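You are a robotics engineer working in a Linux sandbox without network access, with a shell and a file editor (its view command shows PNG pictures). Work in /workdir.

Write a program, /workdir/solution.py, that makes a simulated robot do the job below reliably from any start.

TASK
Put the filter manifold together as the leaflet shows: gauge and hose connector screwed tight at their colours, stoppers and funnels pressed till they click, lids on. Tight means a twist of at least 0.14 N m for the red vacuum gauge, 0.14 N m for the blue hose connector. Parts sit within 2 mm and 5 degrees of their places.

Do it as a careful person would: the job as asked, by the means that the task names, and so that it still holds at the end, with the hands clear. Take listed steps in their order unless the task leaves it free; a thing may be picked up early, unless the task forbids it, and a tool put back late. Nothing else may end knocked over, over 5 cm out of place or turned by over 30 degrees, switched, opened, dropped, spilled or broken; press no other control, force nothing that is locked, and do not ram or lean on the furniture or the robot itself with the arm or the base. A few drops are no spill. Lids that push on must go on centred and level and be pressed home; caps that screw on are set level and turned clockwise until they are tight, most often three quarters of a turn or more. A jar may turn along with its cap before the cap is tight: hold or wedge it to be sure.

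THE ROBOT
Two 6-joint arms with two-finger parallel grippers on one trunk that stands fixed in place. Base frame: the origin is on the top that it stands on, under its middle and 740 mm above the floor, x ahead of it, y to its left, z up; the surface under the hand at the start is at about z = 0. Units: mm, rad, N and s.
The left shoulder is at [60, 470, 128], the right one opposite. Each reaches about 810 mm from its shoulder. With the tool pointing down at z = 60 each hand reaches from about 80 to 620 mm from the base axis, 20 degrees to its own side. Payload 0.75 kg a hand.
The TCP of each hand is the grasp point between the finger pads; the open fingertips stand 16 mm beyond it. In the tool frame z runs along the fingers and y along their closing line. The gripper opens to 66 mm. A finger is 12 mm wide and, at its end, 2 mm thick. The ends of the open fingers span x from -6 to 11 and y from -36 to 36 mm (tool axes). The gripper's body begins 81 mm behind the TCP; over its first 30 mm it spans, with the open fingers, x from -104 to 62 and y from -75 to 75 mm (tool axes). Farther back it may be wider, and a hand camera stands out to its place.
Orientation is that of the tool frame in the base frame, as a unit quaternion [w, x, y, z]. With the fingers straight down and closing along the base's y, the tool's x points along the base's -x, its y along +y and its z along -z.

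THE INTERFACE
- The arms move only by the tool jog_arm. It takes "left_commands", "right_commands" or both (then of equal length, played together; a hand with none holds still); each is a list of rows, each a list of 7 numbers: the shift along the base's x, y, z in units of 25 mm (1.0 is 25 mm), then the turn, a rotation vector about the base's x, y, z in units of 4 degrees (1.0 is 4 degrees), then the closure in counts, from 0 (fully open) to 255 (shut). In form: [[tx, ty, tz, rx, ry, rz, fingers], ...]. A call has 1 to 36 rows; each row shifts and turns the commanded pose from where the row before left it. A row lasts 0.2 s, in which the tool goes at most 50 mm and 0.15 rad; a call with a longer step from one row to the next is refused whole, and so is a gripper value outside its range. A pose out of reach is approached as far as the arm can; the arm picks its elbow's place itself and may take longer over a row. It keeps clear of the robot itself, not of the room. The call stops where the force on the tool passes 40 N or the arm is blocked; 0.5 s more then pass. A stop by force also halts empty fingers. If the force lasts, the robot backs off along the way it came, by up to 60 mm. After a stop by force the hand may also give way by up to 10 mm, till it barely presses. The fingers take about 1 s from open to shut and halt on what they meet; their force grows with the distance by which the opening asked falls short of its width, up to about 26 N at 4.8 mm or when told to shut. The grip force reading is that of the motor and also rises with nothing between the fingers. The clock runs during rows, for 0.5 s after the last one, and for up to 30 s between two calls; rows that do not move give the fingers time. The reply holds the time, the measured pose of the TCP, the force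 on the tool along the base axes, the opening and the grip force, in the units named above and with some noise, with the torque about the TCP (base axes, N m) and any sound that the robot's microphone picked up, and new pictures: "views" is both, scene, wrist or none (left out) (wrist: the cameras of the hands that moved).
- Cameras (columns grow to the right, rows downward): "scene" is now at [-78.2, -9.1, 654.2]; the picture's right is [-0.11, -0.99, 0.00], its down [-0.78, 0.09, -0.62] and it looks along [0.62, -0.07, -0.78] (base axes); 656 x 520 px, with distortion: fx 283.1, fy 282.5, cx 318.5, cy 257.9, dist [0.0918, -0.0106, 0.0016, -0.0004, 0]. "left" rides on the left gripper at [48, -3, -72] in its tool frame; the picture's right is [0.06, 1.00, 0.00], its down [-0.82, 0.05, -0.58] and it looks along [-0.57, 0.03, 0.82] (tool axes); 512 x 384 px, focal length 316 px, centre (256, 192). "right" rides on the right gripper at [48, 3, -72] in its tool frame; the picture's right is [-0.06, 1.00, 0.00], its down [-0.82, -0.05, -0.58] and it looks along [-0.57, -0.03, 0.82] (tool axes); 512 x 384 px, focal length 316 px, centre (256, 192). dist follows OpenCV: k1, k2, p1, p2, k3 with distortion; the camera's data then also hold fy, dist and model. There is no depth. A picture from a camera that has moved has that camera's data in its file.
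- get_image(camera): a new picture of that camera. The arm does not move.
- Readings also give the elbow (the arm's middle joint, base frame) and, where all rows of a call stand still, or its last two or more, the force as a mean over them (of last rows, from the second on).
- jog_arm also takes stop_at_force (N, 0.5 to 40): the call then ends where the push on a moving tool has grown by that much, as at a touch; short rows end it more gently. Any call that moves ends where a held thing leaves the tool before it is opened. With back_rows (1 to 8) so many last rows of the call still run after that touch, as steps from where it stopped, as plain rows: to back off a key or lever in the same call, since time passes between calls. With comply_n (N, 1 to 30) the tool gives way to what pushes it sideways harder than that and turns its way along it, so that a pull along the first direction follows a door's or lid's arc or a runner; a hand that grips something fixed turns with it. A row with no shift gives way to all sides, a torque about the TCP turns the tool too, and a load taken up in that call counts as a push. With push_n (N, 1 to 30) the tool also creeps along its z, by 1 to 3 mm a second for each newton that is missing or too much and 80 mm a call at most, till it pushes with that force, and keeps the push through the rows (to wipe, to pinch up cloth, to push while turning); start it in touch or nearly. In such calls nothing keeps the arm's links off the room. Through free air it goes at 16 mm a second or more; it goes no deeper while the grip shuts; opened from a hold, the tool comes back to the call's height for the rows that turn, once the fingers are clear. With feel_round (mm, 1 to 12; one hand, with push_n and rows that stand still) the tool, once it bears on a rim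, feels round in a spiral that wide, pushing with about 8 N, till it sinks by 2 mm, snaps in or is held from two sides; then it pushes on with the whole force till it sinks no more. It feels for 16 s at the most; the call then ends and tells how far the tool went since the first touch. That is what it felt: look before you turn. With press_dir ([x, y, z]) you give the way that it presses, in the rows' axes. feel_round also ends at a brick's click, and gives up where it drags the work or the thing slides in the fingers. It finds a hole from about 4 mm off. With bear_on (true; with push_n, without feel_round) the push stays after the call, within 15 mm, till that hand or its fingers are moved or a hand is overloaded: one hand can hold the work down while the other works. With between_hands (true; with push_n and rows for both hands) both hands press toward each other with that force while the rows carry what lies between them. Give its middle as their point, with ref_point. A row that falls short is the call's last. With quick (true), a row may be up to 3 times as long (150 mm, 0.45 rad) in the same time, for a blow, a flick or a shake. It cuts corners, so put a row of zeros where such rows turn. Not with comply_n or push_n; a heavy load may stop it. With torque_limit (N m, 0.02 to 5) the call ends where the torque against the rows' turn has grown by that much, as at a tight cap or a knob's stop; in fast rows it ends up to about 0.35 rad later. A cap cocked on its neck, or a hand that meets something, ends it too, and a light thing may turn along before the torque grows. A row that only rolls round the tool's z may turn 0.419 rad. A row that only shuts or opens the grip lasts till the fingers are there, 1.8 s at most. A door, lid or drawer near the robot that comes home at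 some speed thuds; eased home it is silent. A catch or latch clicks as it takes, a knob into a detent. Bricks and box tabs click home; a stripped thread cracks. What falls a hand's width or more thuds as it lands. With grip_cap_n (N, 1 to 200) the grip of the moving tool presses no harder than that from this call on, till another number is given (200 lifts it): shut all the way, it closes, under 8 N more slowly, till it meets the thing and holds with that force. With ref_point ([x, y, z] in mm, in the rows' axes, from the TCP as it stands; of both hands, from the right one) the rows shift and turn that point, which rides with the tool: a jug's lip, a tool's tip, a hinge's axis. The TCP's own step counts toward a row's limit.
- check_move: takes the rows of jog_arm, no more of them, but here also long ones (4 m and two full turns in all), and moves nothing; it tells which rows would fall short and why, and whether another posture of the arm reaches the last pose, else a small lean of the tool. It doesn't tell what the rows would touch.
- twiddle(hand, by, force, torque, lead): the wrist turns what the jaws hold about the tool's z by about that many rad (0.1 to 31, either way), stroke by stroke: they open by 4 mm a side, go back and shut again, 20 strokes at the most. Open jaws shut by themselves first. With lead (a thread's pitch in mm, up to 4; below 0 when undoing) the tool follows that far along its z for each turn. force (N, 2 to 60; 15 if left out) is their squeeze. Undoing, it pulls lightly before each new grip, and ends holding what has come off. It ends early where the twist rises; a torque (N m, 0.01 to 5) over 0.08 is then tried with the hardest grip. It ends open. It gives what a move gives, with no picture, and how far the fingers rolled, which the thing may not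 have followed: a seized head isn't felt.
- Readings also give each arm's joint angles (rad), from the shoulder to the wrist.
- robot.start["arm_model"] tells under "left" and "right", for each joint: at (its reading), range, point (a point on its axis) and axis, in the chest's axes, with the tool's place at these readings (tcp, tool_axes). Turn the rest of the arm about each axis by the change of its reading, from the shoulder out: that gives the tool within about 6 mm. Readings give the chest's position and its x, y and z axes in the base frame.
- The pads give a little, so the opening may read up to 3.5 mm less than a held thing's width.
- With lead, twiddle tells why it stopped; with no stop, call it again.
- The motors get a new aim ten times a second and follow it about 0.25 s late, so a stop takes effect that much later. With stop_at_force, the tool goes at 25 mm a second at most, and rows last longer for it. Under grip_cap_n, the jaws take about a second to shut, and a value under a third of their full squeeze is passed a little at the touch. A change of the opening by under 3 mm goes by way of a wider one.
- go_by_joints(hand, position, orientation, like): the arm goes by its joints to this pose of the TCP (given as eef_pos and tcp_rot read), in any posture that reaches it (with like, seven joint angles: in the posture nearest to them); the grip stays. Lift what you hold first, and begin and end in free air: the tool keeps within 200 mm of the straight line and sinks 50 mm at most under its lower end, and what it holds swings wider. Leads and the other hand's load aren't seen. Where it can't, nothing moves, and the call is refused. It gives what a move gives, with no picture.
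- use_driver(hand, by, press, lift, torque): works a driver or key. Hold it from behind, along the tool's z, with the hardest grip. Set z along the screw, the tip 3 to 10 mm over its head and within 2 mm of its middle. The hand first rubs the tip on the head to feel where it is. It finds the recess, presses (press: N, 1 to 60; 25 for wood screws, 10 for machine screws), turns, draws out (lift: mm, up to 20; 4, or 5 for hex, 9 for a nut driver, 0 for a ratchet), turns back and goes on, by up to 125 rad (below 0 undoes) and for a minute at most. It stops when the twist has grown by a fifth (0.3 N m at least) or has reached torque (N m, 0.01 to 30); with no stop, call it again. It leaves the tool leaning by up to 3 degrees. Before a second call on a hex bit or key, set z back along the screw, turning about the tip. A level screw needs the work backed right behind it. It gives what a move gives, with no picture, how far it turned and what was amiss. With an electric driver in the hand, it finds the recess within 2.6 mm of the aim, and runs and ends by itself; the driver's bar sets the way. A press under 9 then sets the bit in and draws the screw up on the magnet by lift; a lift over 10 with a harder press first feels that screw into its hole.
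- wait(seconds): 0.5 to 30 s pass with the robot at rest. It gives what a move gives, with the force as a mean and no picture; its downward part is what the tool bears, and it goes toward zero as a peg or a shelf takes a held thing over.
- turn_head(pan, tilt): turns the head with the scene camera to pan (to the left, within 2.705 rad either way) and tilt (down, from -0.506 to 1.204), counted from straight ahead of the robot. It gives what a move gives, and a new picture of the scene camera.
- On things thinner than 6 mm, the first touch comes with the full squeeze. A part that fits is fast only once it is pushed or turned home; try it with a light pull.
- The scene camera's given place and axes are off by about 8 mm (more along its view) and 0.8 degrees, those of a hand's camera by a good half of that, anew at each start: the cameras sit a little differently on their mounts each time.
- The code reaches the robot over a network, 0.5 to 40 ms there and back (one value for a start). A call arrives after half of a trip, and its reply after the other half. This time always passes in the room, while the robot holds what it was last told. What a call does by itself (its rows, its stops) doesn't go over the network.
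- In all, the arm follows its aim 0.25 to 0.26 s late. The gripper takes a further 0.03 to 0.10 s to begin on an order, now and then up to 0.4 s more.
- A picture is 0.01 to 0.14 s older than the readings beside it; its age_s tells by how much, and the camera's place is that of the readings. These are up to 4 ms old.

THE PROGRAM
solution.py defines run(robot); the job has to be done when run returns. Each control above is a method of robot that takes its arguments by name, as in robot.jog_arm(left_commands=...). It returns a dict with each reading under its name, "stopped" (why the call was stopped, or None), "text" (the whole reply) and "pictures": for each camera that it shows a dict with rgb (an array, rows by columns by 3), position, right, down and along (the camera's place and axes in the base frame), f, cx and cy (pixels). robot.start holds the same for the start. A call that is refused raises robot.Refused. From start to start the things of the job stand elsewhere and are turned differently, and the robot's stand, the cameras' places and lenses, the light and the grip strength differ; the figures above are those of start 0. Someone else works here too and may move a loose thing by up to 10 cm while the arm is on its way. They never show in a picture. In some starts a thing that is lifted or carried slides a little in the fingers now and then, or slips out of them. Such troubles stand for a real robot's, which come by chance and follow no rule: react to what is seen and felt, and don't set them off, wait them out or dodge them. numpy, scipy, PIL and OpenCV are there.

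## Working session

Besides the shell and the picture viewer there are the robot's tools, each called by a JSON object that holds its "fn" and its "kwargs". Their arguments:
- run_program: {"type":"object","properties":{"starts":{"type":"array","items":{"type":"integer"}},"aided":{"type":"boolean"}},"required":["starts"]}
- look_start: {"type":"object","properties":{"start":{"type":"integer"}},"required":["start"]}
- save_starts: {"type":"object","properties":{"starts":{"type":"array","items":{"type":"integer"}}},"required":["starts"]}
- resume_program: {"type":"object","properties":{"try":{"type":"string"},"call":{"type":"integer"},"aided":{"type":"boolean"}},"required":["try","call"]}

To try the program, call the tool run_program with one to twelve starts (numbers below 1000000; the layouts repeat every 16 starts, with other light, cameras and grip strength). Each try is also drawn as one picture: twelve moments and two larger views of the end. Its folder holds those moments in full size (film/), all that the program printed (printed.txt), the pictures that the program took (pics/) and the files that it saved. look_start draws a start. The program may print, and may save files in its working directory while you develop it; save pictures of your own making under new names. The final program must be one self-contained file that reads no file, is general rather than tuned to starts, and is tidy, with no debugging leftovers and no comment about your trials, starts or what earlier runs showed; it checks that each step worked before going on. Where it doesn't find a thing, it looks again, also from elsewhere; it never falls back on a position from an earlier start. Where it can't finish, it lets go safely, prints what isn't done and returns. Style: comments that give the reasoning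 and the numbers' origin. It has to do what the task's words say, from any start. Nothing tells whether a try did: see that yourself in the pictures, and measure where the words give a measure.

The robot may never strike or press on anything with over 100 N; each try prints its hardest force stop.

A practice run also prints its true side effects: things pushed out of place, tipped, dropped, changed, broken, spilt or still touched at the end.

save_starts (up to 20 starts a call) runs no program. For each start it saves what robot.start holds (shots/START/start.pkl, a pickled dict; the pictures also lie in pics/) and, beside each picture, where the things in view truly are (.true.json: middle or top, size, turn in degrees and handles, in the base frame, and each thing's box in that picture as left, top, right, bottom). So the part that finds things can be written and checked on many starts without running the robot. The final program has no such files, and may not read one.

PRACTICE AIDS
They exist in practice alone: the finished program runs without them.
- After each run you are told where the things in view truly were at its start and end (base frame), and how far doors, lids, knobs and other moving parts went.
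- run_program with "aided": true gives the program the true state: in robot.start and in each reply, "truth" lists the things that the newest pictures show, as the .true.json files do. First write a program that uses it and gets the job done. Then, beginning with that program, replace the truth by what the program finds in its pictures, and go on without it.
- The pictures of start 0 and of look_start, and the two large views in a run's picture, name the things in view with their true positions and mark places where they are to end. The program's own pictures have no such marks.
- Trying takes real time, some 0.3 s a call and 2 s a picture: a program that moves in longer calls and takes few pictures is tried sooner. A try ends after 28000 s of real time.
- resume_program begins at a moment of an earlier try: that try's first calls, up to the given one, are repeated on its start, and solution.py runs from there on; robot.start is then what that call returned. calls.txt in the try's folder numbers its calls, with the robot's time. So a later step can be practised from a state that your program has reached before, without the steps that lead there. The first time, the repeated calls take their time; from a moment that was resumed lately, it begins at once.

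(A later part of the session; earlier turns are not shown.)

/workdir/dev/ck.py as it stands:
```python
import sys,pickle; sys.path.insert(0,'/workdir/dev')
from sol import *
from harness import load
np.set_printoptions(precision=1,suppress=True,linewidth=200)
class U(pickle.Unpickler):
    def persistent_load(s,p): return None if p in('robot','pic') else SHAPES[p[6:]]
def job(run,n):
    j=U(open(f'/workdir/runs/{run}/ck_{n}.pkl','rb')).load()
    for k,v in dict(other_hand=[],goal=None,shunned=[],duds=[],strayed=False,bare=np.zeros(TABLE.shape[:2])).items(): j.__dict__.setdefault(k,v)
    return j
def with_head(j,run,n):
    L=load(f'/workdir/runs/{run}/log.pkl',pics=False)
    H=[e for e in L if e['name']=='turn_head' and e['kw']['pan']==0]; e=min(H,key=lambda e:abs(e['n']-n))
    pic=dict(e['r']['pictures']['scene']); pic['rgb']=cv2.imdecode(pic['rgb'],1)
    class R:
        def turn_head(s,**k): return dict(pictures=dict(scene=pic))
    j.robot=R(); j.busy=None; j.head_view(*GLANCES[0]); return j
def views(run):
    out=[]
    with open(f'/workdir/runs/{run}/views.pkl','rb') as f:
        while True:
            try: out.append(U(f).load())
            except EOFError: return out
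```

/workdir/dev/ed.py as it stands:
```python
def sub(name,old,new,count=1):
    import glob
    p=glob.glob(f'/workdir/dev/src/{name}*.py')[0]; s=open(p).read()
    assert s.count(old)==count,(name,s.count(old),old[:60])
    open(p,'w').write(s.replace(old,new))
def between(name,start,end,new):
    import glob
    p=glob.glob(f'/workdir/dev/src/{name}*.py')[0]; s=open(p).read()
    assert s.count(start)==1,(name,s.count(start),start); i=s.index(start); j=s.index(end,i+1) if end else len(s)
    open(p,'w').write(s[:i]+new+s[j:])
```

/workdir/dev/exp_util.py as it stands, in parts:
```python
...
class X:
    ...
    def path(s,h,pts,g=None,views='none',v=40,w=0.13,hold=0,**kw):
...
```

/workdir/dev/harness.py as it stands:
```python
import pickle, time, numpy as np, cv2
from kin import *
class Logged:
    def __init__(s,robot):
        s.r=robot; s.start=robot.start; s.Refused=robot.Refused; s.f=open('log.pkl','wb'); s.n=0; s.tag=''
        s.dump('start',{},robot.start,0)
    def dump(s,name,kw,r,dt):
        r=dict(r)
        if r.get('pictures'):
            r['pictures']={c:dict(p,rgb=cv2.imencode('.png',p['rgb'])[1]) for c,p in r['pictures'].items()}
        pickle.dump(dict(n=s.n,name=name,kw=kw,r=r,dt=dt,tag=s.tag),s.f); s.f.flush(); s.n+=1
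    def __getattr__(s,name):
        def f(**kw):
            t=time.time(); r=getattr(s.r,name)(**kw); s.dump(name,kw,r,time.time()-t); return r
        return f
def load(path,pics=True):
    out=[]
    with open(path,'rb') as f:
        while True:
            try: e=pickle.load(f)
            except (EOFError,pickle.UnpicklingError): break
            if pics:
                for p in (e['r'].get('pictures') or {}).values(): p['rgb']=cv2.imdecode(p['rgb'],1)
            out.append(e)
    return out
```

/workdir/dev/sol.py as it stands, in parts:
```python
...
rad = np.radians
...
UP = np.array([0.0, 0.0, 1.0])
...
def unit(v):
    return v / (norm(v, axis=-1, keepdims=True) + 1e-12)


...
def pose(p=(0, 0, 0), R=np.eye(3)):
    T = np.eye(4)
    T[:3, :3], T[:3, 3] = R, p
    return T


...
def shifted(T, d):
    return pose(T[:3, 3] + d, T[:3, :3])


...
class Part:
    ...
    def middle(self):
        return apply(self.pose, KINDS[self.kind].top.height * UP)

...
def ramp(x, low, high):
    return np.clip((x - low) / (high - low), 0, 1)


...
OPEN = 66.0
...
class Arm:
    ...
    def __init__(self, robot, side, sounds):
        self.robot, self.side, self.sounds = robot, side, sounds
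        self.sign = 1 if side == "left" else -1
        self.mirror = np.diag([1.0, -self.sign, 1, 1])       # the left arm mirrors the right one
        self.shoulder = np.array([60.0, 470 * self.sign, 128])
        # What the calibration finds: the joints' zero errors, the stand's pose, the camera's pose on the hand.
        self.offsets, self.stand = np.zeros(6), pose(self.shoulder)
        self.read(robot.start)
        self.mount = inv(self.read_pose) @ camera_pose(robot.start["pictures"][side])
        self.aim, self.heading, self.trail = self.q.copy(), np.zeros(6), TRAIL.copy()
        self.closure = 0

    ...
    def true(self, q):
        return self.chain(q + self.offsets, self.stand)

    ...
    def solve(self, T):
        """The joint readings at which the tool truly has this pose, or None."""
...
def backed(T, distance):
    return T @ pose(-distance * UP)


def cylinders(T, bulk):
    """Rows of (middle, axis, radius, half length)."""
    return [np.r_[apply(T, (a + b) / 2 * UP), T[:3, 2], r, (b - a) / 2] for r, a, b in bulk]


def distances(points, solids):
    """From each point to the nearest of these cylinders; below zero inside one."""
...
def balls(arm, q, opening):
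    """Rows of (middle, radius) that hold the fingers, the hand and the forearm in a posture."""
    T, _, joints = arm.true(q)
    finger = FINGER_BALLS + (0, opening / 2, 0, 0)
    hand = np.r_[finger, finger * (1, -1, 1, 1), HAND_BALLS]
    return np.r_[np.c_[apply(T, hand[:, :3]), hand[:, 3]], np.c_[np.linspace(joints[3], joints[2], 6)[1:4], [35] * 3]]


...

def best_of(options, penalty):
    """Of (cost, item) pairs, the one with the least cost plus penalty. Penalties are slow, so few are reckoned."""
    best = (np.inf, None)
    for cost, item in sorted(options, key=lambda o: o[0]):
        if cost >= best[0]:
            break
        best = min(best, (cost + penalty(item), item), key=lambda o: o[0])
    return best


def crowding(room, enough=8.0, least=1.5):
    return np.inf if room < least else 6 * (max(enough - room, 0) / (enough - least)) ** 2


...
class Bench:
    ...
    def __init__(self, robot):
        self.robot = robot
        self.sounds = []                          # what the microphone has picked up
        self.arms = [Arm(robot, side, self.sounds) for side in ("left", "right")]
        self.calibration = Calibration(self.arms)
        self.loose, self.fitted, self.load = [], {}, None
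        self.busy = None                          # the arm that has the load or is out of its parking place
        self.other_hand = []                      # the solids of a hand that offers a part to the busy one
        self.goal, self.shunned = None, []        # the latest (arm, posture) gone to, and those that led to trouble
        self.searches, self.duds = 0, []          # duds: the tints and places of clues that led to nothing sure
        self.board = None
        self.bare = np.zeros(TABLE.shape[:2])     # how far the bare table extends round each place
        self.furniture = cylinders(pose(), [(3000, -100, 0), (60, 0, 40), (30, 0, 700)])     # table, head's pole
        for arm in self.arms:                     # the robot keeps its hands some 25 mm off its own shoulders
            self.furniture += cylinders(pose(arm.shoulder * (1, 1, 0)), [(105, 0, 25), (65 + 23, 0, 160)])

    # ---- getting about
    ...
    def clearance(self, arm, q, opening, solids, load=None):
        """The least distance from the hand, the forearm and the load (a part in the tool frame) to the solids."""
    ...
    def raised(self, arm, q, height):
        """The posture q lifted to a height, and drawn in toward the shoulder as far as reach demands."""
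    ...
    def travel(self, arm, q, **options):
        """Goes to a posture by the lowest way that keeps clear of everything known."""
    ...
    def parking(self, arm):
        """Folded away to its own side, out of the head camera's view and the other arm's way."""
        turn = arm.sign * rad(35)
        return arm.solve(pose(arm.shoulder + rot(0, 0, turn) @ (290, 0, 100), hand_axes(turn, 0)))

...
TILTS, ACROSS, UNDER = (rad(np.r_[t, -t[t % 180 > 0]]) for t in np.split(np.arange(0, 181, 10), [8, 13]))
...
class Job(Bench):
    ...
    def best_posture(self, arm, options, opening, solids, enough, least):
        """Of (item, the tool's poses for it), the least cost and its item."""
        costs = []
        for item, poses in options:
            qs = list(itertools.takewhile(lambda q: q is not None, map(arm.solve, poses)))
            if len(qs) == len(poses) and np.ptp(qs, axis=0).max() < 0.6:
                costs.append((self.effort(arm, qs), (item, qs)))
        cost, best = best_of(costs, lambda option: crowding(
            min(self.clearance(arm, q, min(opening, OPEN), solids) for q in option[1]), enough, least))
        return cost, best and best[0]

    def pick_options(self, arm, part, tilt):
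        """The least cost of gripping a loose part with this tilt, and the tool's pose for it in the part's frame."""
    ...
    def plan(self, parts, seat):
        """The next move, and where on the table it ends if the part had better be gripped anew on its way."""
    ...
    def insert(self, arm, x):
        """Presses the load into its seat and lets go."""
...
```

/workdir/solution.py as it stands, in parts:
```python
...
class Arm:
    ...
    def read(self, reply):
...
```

```bash
cd /workdir && cp -r dev/src tmp/src_023 && cat > tmp/e.py <<'E'
import sys; sys.path.insert(0,'/workdir/dev')
from ed import *
sub('60','''        self.furniture = cylinders(pose(), [(3000, -100, 0), (60, 0, 40), (30, 0, 700)])     # table, head's pole
        for arm in self.arms:                     # the robot keeps its hands some 25 mm off its own shoulders
            self.furniture += cylinders(pose(arm.shoulder * (1, 1, 0)), [(105, 0, 25), (65 + 23, 0, 160)])
''','''        self.furniture = cylinders(pose(), [(3000, -100, 0), (60, 0, 40), (30, 0, 700)])     # table, head's pole
        for arm in self.arms:
            self.furniture += arm.pedestal
''')
sub('40','''        self.shoulder = np.array([60.0, 470 * self.sign, 128])
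''','''        self.shoulder = np.array([60.0, 470 * self.sign, 128])
        # The column is 65 mm in radius, and the robot keeps its hand at least 23 mm off it.
        self.pedestal = cylinders(pose(self.shoulder * (1, 1, 0)), [(105, 0, 25), (65 + 23, 0, 160)])
''')
sub('50','''def best_of(options''','''def cramp(arm, q, opening):
    """The cost of a hand near its own pedestal, where the robot may refuse to go: the nearer, the likelier."""
    rows = balls(arm, q, opening)
    return 10 * ramp((distances(rows[:, :3], np.array(arm.pedestal)) - rows[:, 3]).min(), 25, 0)


def best_of(options''')
sub('70','''        cost, best = best_of(costs, lambda option: crowding(
            min(self.clearance(arm, q, min(opening, OPEN), solids) for q in option[1]), enough, least))
''','''
        def penalty(option):
            qs, width = option[1], min(opening, OPEN)
            return (crowding(min(self.clearance(arm, q, width, solids) for q in qs), enough, least)
                    + max(cramp(arm, q, width) for q in qs))
        cost, best = best_of(costs, penalty)
''')
E
python tmp/e.py && python dev/build.py && cat > tmp/t.py <<'E'
import sys,glob; sys.path.insert(0,'/workdir/dev')
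from ck import *
import sol
np.set_printoptions(precision=2,suppress=True,linewidth=200)
run='023_start135'
j=with_head(job(run,160),run,160); j.head_view=lambda *a: None; j.shunned=[]
for a in j.arms: a.pedestal=cylinders(pose(a.shoulder * (1, 1, 0)), [(105, 0, 25), (65 + 23, 0, 160)])
parts=[p for p in j.loose if p.kind=='connector']; print([p.middle() for p in parts])
seat=j.calibration.manifold@j.seat('connector',138.3)
move,rest=j.plan(parts,seat); print(move.arm.side,np.degrees(move.tilt),rest)
for arm in j.arms:
  for t in np.r_[TILTS,ACROSS]:
    c,g=j.pick_options(arm,parts[0],t)
    if g is not None:
        T=parts[0].pose@g; qs=[arm.solve(X) for X in (T,backed(T,45))]
        print(arm.side,round(np.degrees(t)),'%.1f'%c,qs[0],[round(cramp(arm,q,40),1) for q in qs])
E
python tmp/t.py
```

```text
[array([ 276.6 , -435.99,   20.41])]
right -29.999999999999996 None
right 50 5.2 [ 0.81  0.01  2.58 -0.78  1.04 -1.02] [np.float64(0.0), np.float64(0.0)]
right 60 3.6 [ 0.66 -0.22  2.69 -0.74  0.78 -1.09] [np.float64(0.0), np.float64(3.2)]
right 70 0.2 [ 0.48 -0.26  2.65 -0.47  0.73 -1.48] [np.float64(0.0), np.float64(0.0)]
right -30 6.1 [ 1.01  0.2   2.61 -1.    1.21  2.51] [np.float64(0.0), np.float64(0.0)]
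right -40 5.5 [ 0.9   0.08  2.6  -0.91  1.12  2.31] [np.float64(0.0), np.float64(0.0)]
right -50 5.3 [ 0.78 -0.15  2.71 -0.93  0.89  2.34] [np.float64(1.2), np.float64(4.5)]
right -60 2.7 [ 0.61 -0.23  2.68 -0.73  0.78  2.  ] [np.float64(0.0), np.float64(2.2)]
right -70 0.2 [ 0.44 -0.26  2.63 -0.46  0.73  1.61] [np.float64(0.0), np.float64(0.0)]
right 80 0.1 [ 0.31 -0.25  2.59 -0.19  0.75 -1.87] [np.float64(0.0), np.float64(0.0)]
right 90 0.1 [ 0.16 -0.2   2.53  0.05  0.83 -2.19] [np.float64(0.0), np.float64(0.0)]
right 100 0.2 [ 0.03 -0.12  2.45  0.21  0.94 -2.42] [np.float64(0.0), np.float64(0.0)]
right 110 0.6 [-0.07 -0.02  2.38  0.31  1.07 -2.58] [np.float64(0.0), np.float64(0.0)]
right 120 1.2 [-0.15  0.09  2.3   0.38  1.21 -2.69] [np.float64(0.0), np.float64(0.0)]
right -80 0.1 [ 0.27 -0.24  2.57 -0.18  0.75  1.23] [np.float64(0.0), np.float64(0.0)]
right -90 0.0 [ 0.12 -0.18  2.51  0.05  0.83  0.92] [np.float64(0.0), np.float64(0.0)]
right -100 0.0 [ 0.   -0.1   2.44  0.2   0.94  0.7 ] [np.float64(0.0), np.float64(0.0)]
right -110 0.1 [-0.09  0.    2.36  0.3   1.07  0.55] [np.float64(0.0), np.float64(0.0)]
right -120 0.1 [-0.16  0.12  2.28  0.37  1.2   0.44] [np.float64(0.0), np.float64(0.0)]
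```

```bash
cd /workdir && cat > tmp/e.py <<'E'
import sys; sys.path.insert(0,'/workdir/dev')
from ed import *
between('60','    def raised(self','    def travel(self','''    def raised(self, arm, q, height):
        """The posture q lifted to a height, and drawn in as reach demands or pushed out as the pedestal does."""
        T = arm.true(q)[0]
        inward = unit((arm.shoulder - T[:3, 3]) * (1, 1, 0))
        ups = [arm.solve(shifted(T, max(height - T[2, 3], 0) * UP + pull * inward * (height > T[2, 3])))
               for pull in (0, 20, 45, 80, 120, -30, -70)]
        return min((up for up in ups if up is not None and abs(up - q).max() < 1.2),
                   key=lambda up: cramp(arm, up, arm.width), default=q)

''')
E
python tmp/e.py && python dev/build.py && cat >> tmp/t.py <<'E'
print('travel')
arm=j.arms[1]
for t in (-30,-40,50):
    c,g=j.pick_options(arm,parts[0],rad(t)); q=arm.solve(backed(parts[0].pose@g,45))
    arm.q=j.parking(arm); j.busy=arm
    def mv(way,**k): print(t,len(way),[round(cramp(arm,p,40),1).item() for p in way])
    arm.move=mv; j.travel(arm,q)
E
python tmp/t.py | sed -n '/travel/,$p'; cat dev/t_two.py; cat dev/build.py | head -60
```

```text
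travel
-30 35 [0.0, 0.0, 0.0, 0.0, 0.0, 0.0, 0.0, 0.0, 0.0, 0.0, 0.0, 0.0, 0.0, 0.0, 0.0, 0.0, 0.0, 0.0, 0.0, 0.0, 0.0, 0.0, 0.0, 0.0, 0.0, 0.0, 0.0, 0.0, 0.0, 0.0, 0.0, 0.0, 0.0, 0.0, 0.0]
-40 32 [0.0, 0.0, 0.0, 0.0, 0.0, 0.0, 0.0, 0.0, 0.0, 0.0, 0.0, 0.0, 0.0, 0.0, 0.0, 0.0, 0.0, 0.0, 0.0, 0.0, 0.0, 0.0, 0.0, 0.0, 0.0, 0.0, 0.0, 0.0, 0.0, 0.0, 0.0, 0.0]
50 30 [0.0, 0.0, 0.0, 0.0, 0.0, 0.0, 0.0, 0.0, 0.0, 0.0, 0.0, 0.0, 0.0, 0.0, 0.0, 0.0, 0.0, 0.0, 0.0, 0.0, 0.0, 0.0, 0.0, 0.0, 0.0, 0.0, 0.0, 0.0, 0.0, 0.0]
def _two(self):
    self.begin(); self.todo=self.todo[:2]; self.work_off()
Job.assemble=_two
"""build.py: dev/sol.py only | build.py final | build.py dev [testfile]"""
import ast,glob,sys
src=''.join(open(f).read() for f in sorted(glob.glob('/workdir/dev/src/*.py')))
def stripped(src):
    drop=set()
    for n in ast.walk(ast.parse(src)):
        if isinstance(n,ast.Expr) and isinstance(n.value,ast.Call) and getattr(n.value.func,'id','')=='note': drop|=set(range(n.lineno,n.end_lineno+1))
    out=''.join(l for i,l in enumerate(src.splitlines(True),1) if i not in drop); ast.parse(out); assert 'note(' not in out and 'DEG' not in out
    return out
PRE="__name__='sol'\nimport os,sys; os.environ['OMP_NUM_THREADS']=os.environ['OPENBLAS_NUM_THREADS']='1'; sys.path.insert(0,'/workdir/dev')\n"
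open('/workdir/dev/sol.py','w').write(src+"\n\nDEG=np.array([1,1,1,57.3,57.3,57.3])\ndef note(*a): pass\n")
if len(sys.argv)>1:
    if sys.argv[1]=='final': open('/workdir/solution.py','w').write(stripped(src))
    else:
        opts=dict(a.split('=') for a in sys.argv[2:])
        extra=open(f'/workdir/dev/{opts["test"]}.py').read() if 'test' in opts else ''
        extra+="\nRESUME=%r\n"%('/workdir/runs/%s/ck_%s.pkl'%tuple(opts['resume'].split(':')) if 'resume' in opts else None)
        open('/workdir/solution.py','w').write(PRE+src+"\n\n"+extra+"\n\n"+open('/workdir/dev/devtail.py').read())
```

```bash
cd /workdir && cat > tmp/e.py <<'E'
import sys; sys.path.insert(0,'/workdir/dev')
from ed import *
sub('50','''    rows = balls(arm, q, opening)
    return 10''','''    rows = balls(arm, q - arm.offsets, opening)   # it judges by its own readings
    return 10''')
E
python tmp/e.py && python dev/build.py && python tmp/t.py | sed 's/np.float64//g' | cut -c1-230; cat > tmp/t2.py <<'E'
import sys,glob; sys.path.insert(0,'/workdir/dev')
from ck import *
run='023_start135'
j=job(run,160)
for a in j.arms: a.pedestal=cylinders(pose(a.shoulder * (1, 1, 0)), [(105, 0, 25), (65 + 23, 0, 160)])
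print(j.arms[1].offsets*1e3, j.arms[1].stand[:3,3])
for r in pickle.load(open('/workdir/tmp/body2.pkl','rb')):
    if r[4] and '135' in r[0]: print(r[1],cramp(j.arms[1],r[3],40))
E
python tmp/t2.py
```

```text
[array([ 276.6 , -435.99,   20.41])]
right -29.999999999999996 None
right 50 5.2 [ 0.81  0.01  2.58 -0.78  1.04 -1.02] [(0.0), (0.0)]
right 60 4.6 [ 0.66 -0.22  2.69 -0.74  0.78 -1.09] [(0.9), (4.2)]
right 70 0.8 [ 0.48 -0.26  2.65 -0.47  0.73 -1.48] [(0.0), (0.6)]
right -30 6.1 [ 1.01  0.2   2.61 -1.    1.21  2.51] [(0.0), (0.0)]
right -40 5.5 [ 0.9   0.08  2.6  -0.91  1.12  2.31] [(0.0), (0.0)]
right -50 5.3 [ 0.78 -0.01  2.57 -0.79  1.04  2.08] [(0.0), (0.0)]
right -60 3.7 [ 0.61 -0.23  2.68 -0.73  0.78  2.  ] [(0.0), (3.2)]
right -70 0.2 [ 0.44 -0.26  2.63 -0.46  0.73  1.61] [(0.0), (0.0)]
right 80 0.1 [ 0.31 -0.25  2.59 -0.19  0.75 -1.87] [(0.0), (0.0)]
right 90 0.1 [ 0.16 -0.2   2.53  0.05  0.83 -2.19] [(0.0), (0.0)]
right 100 0.2 [ 0.03 -0.12  2.45  0.21  0.94 -2.42] [(0.0), (0.0)]
right 110 0.6 [-0.07 -0.02  2.38  0.31  1.07 -2.58] [(0.0), (0.0)]
right 120 1.2 [-0.15  0.09  2.3   0.38  1.21 -2.69] [(0.0), (0.0)]
right -80 0.1 [ 0.27 -0.24  2.57 -0.18  0.75  1.23] [(0.0), (0.0)]
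right -90 0.0 [ 0.12 -0.18  2.51  0.05  0.83  0.92] [(0.0), (0.0)]
right -100 0.0 [ 0.   -0.1   2.44  0.2   0.94  0.7 ] [(0.0), (0.0)]
right -110 0.1 [-0.09  0.    2.36  0.3   1.07  0.55] [(0.0), (0.0)]
right -120 0.1 [-0.16  0.12  2.28  0.37  1.2   0.44] [(0.0), (0.0)]
travel
-30 35 [0.0, 0.0, 0.0, 0.0, 0.0, 0.0, 0.0, 0.0, 0.0, 0.0, 0.0, 0.0, 0.0, 0.0, 0.0, 0.0, 0.0, 0.0, 0.0, 0.0, 0.0, 0.0, 0.0, 0.0, 0.0, 0.0, 0.0, 0.0, 0.0, 0.0, 0.0, 0.0, 0.0, 0.0, 0.0]
-40 32 [0.0, 0.0, 0.0, 0.0, 0.0, 0.0, 0.0, 0.0, 0.0, 0.0, 0.0, 0.0, 0.0, 0.0, 0.0, 0.0, 0.0, 0.0, 0.0, 0.0, 0.0, 0.0, 0.0, 0.0, 0.0, 0.0, 0.0, 0.0, 0.0, 0.0, 0.0, 0.0]
50 30 [0.0, 0.0, 0.0, 0.0, 0.0, 0.0, 0.0, 0.0, 0.0, 0.0, 0.0, 0.0, 0.0, 0.0, 0.0, 0.0, 0.0, 0.0, 0.0, 0.0, 0.0, 0.0, 0.0, 0.0, 0.0, 0.0, 0.0, 0.0, 0.0, 0.0]
[  9.8   4.3   1.6 -38.3  -7.   14.2] [  60.  -469.7  130.2]
156 6.042077226733085
164 6.843834762994533
172 6.952987900640448
181 6.454147306758944
190 3.87049784851846
```

```bash
cd /workdir && python - <<'E'
s=open('dev/ck.py').read()
s=s.replace("    return j\ndef with_head","    for a in j.arms: a.__dict__.setdefault('pedestal',cylinders(pose(a.shoulder * (1, 1, 0)), [(105, 0, 25), (65 + 23, 0, 160)]))\n    return j\ndef with_head")
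open('dev/ck.py','w').write(s)
E
export OMP_NUM_THREADS=1 OPENBLAS_NUM_THREADS=1; (timeout 500 python dev/t_mc.py 0 10 > tmp/mc_a.txt 2>&1 &) ; timeout 500 python dev/t_mc.py 10 20 > tmp/mc_b.txt 2>&1; sleep 20; cat tmp/mc_a.txt tmp/mc_b.txt | cut -c1-220; python dev/build.py final; python dev/lint.py; awk 'length>120' solution.py; wc solution.py
```

```text
0 80 7s 
1 81 32s relay connector | relay base
2 83 8s 
3 84 7s 
4 86 7s 
5 87 33s relay stopper
6 88 8s 
7 89 32s relay connector | relay base | relay frit
8 91 9s 
9 92 8s 
10 94 14s 
11 95 36s relay connector
12 80 7s 
13 81 7s relay base
14 83 6s 
15 84 6s 
16 86 50s relay connector
17 87 14s 
18 88 37s relay connector
19 89 17s relay base
once: []
unused in move {'row'}
1880 lines
 1879 13316 98991 solution.py
```

```bash
cd /workdir && cp solution.py tmp/final_024.py && md5sum solution.py
```

```text
40fd0437f9f2d653dbd55530c2ea62f8  solution.py
```

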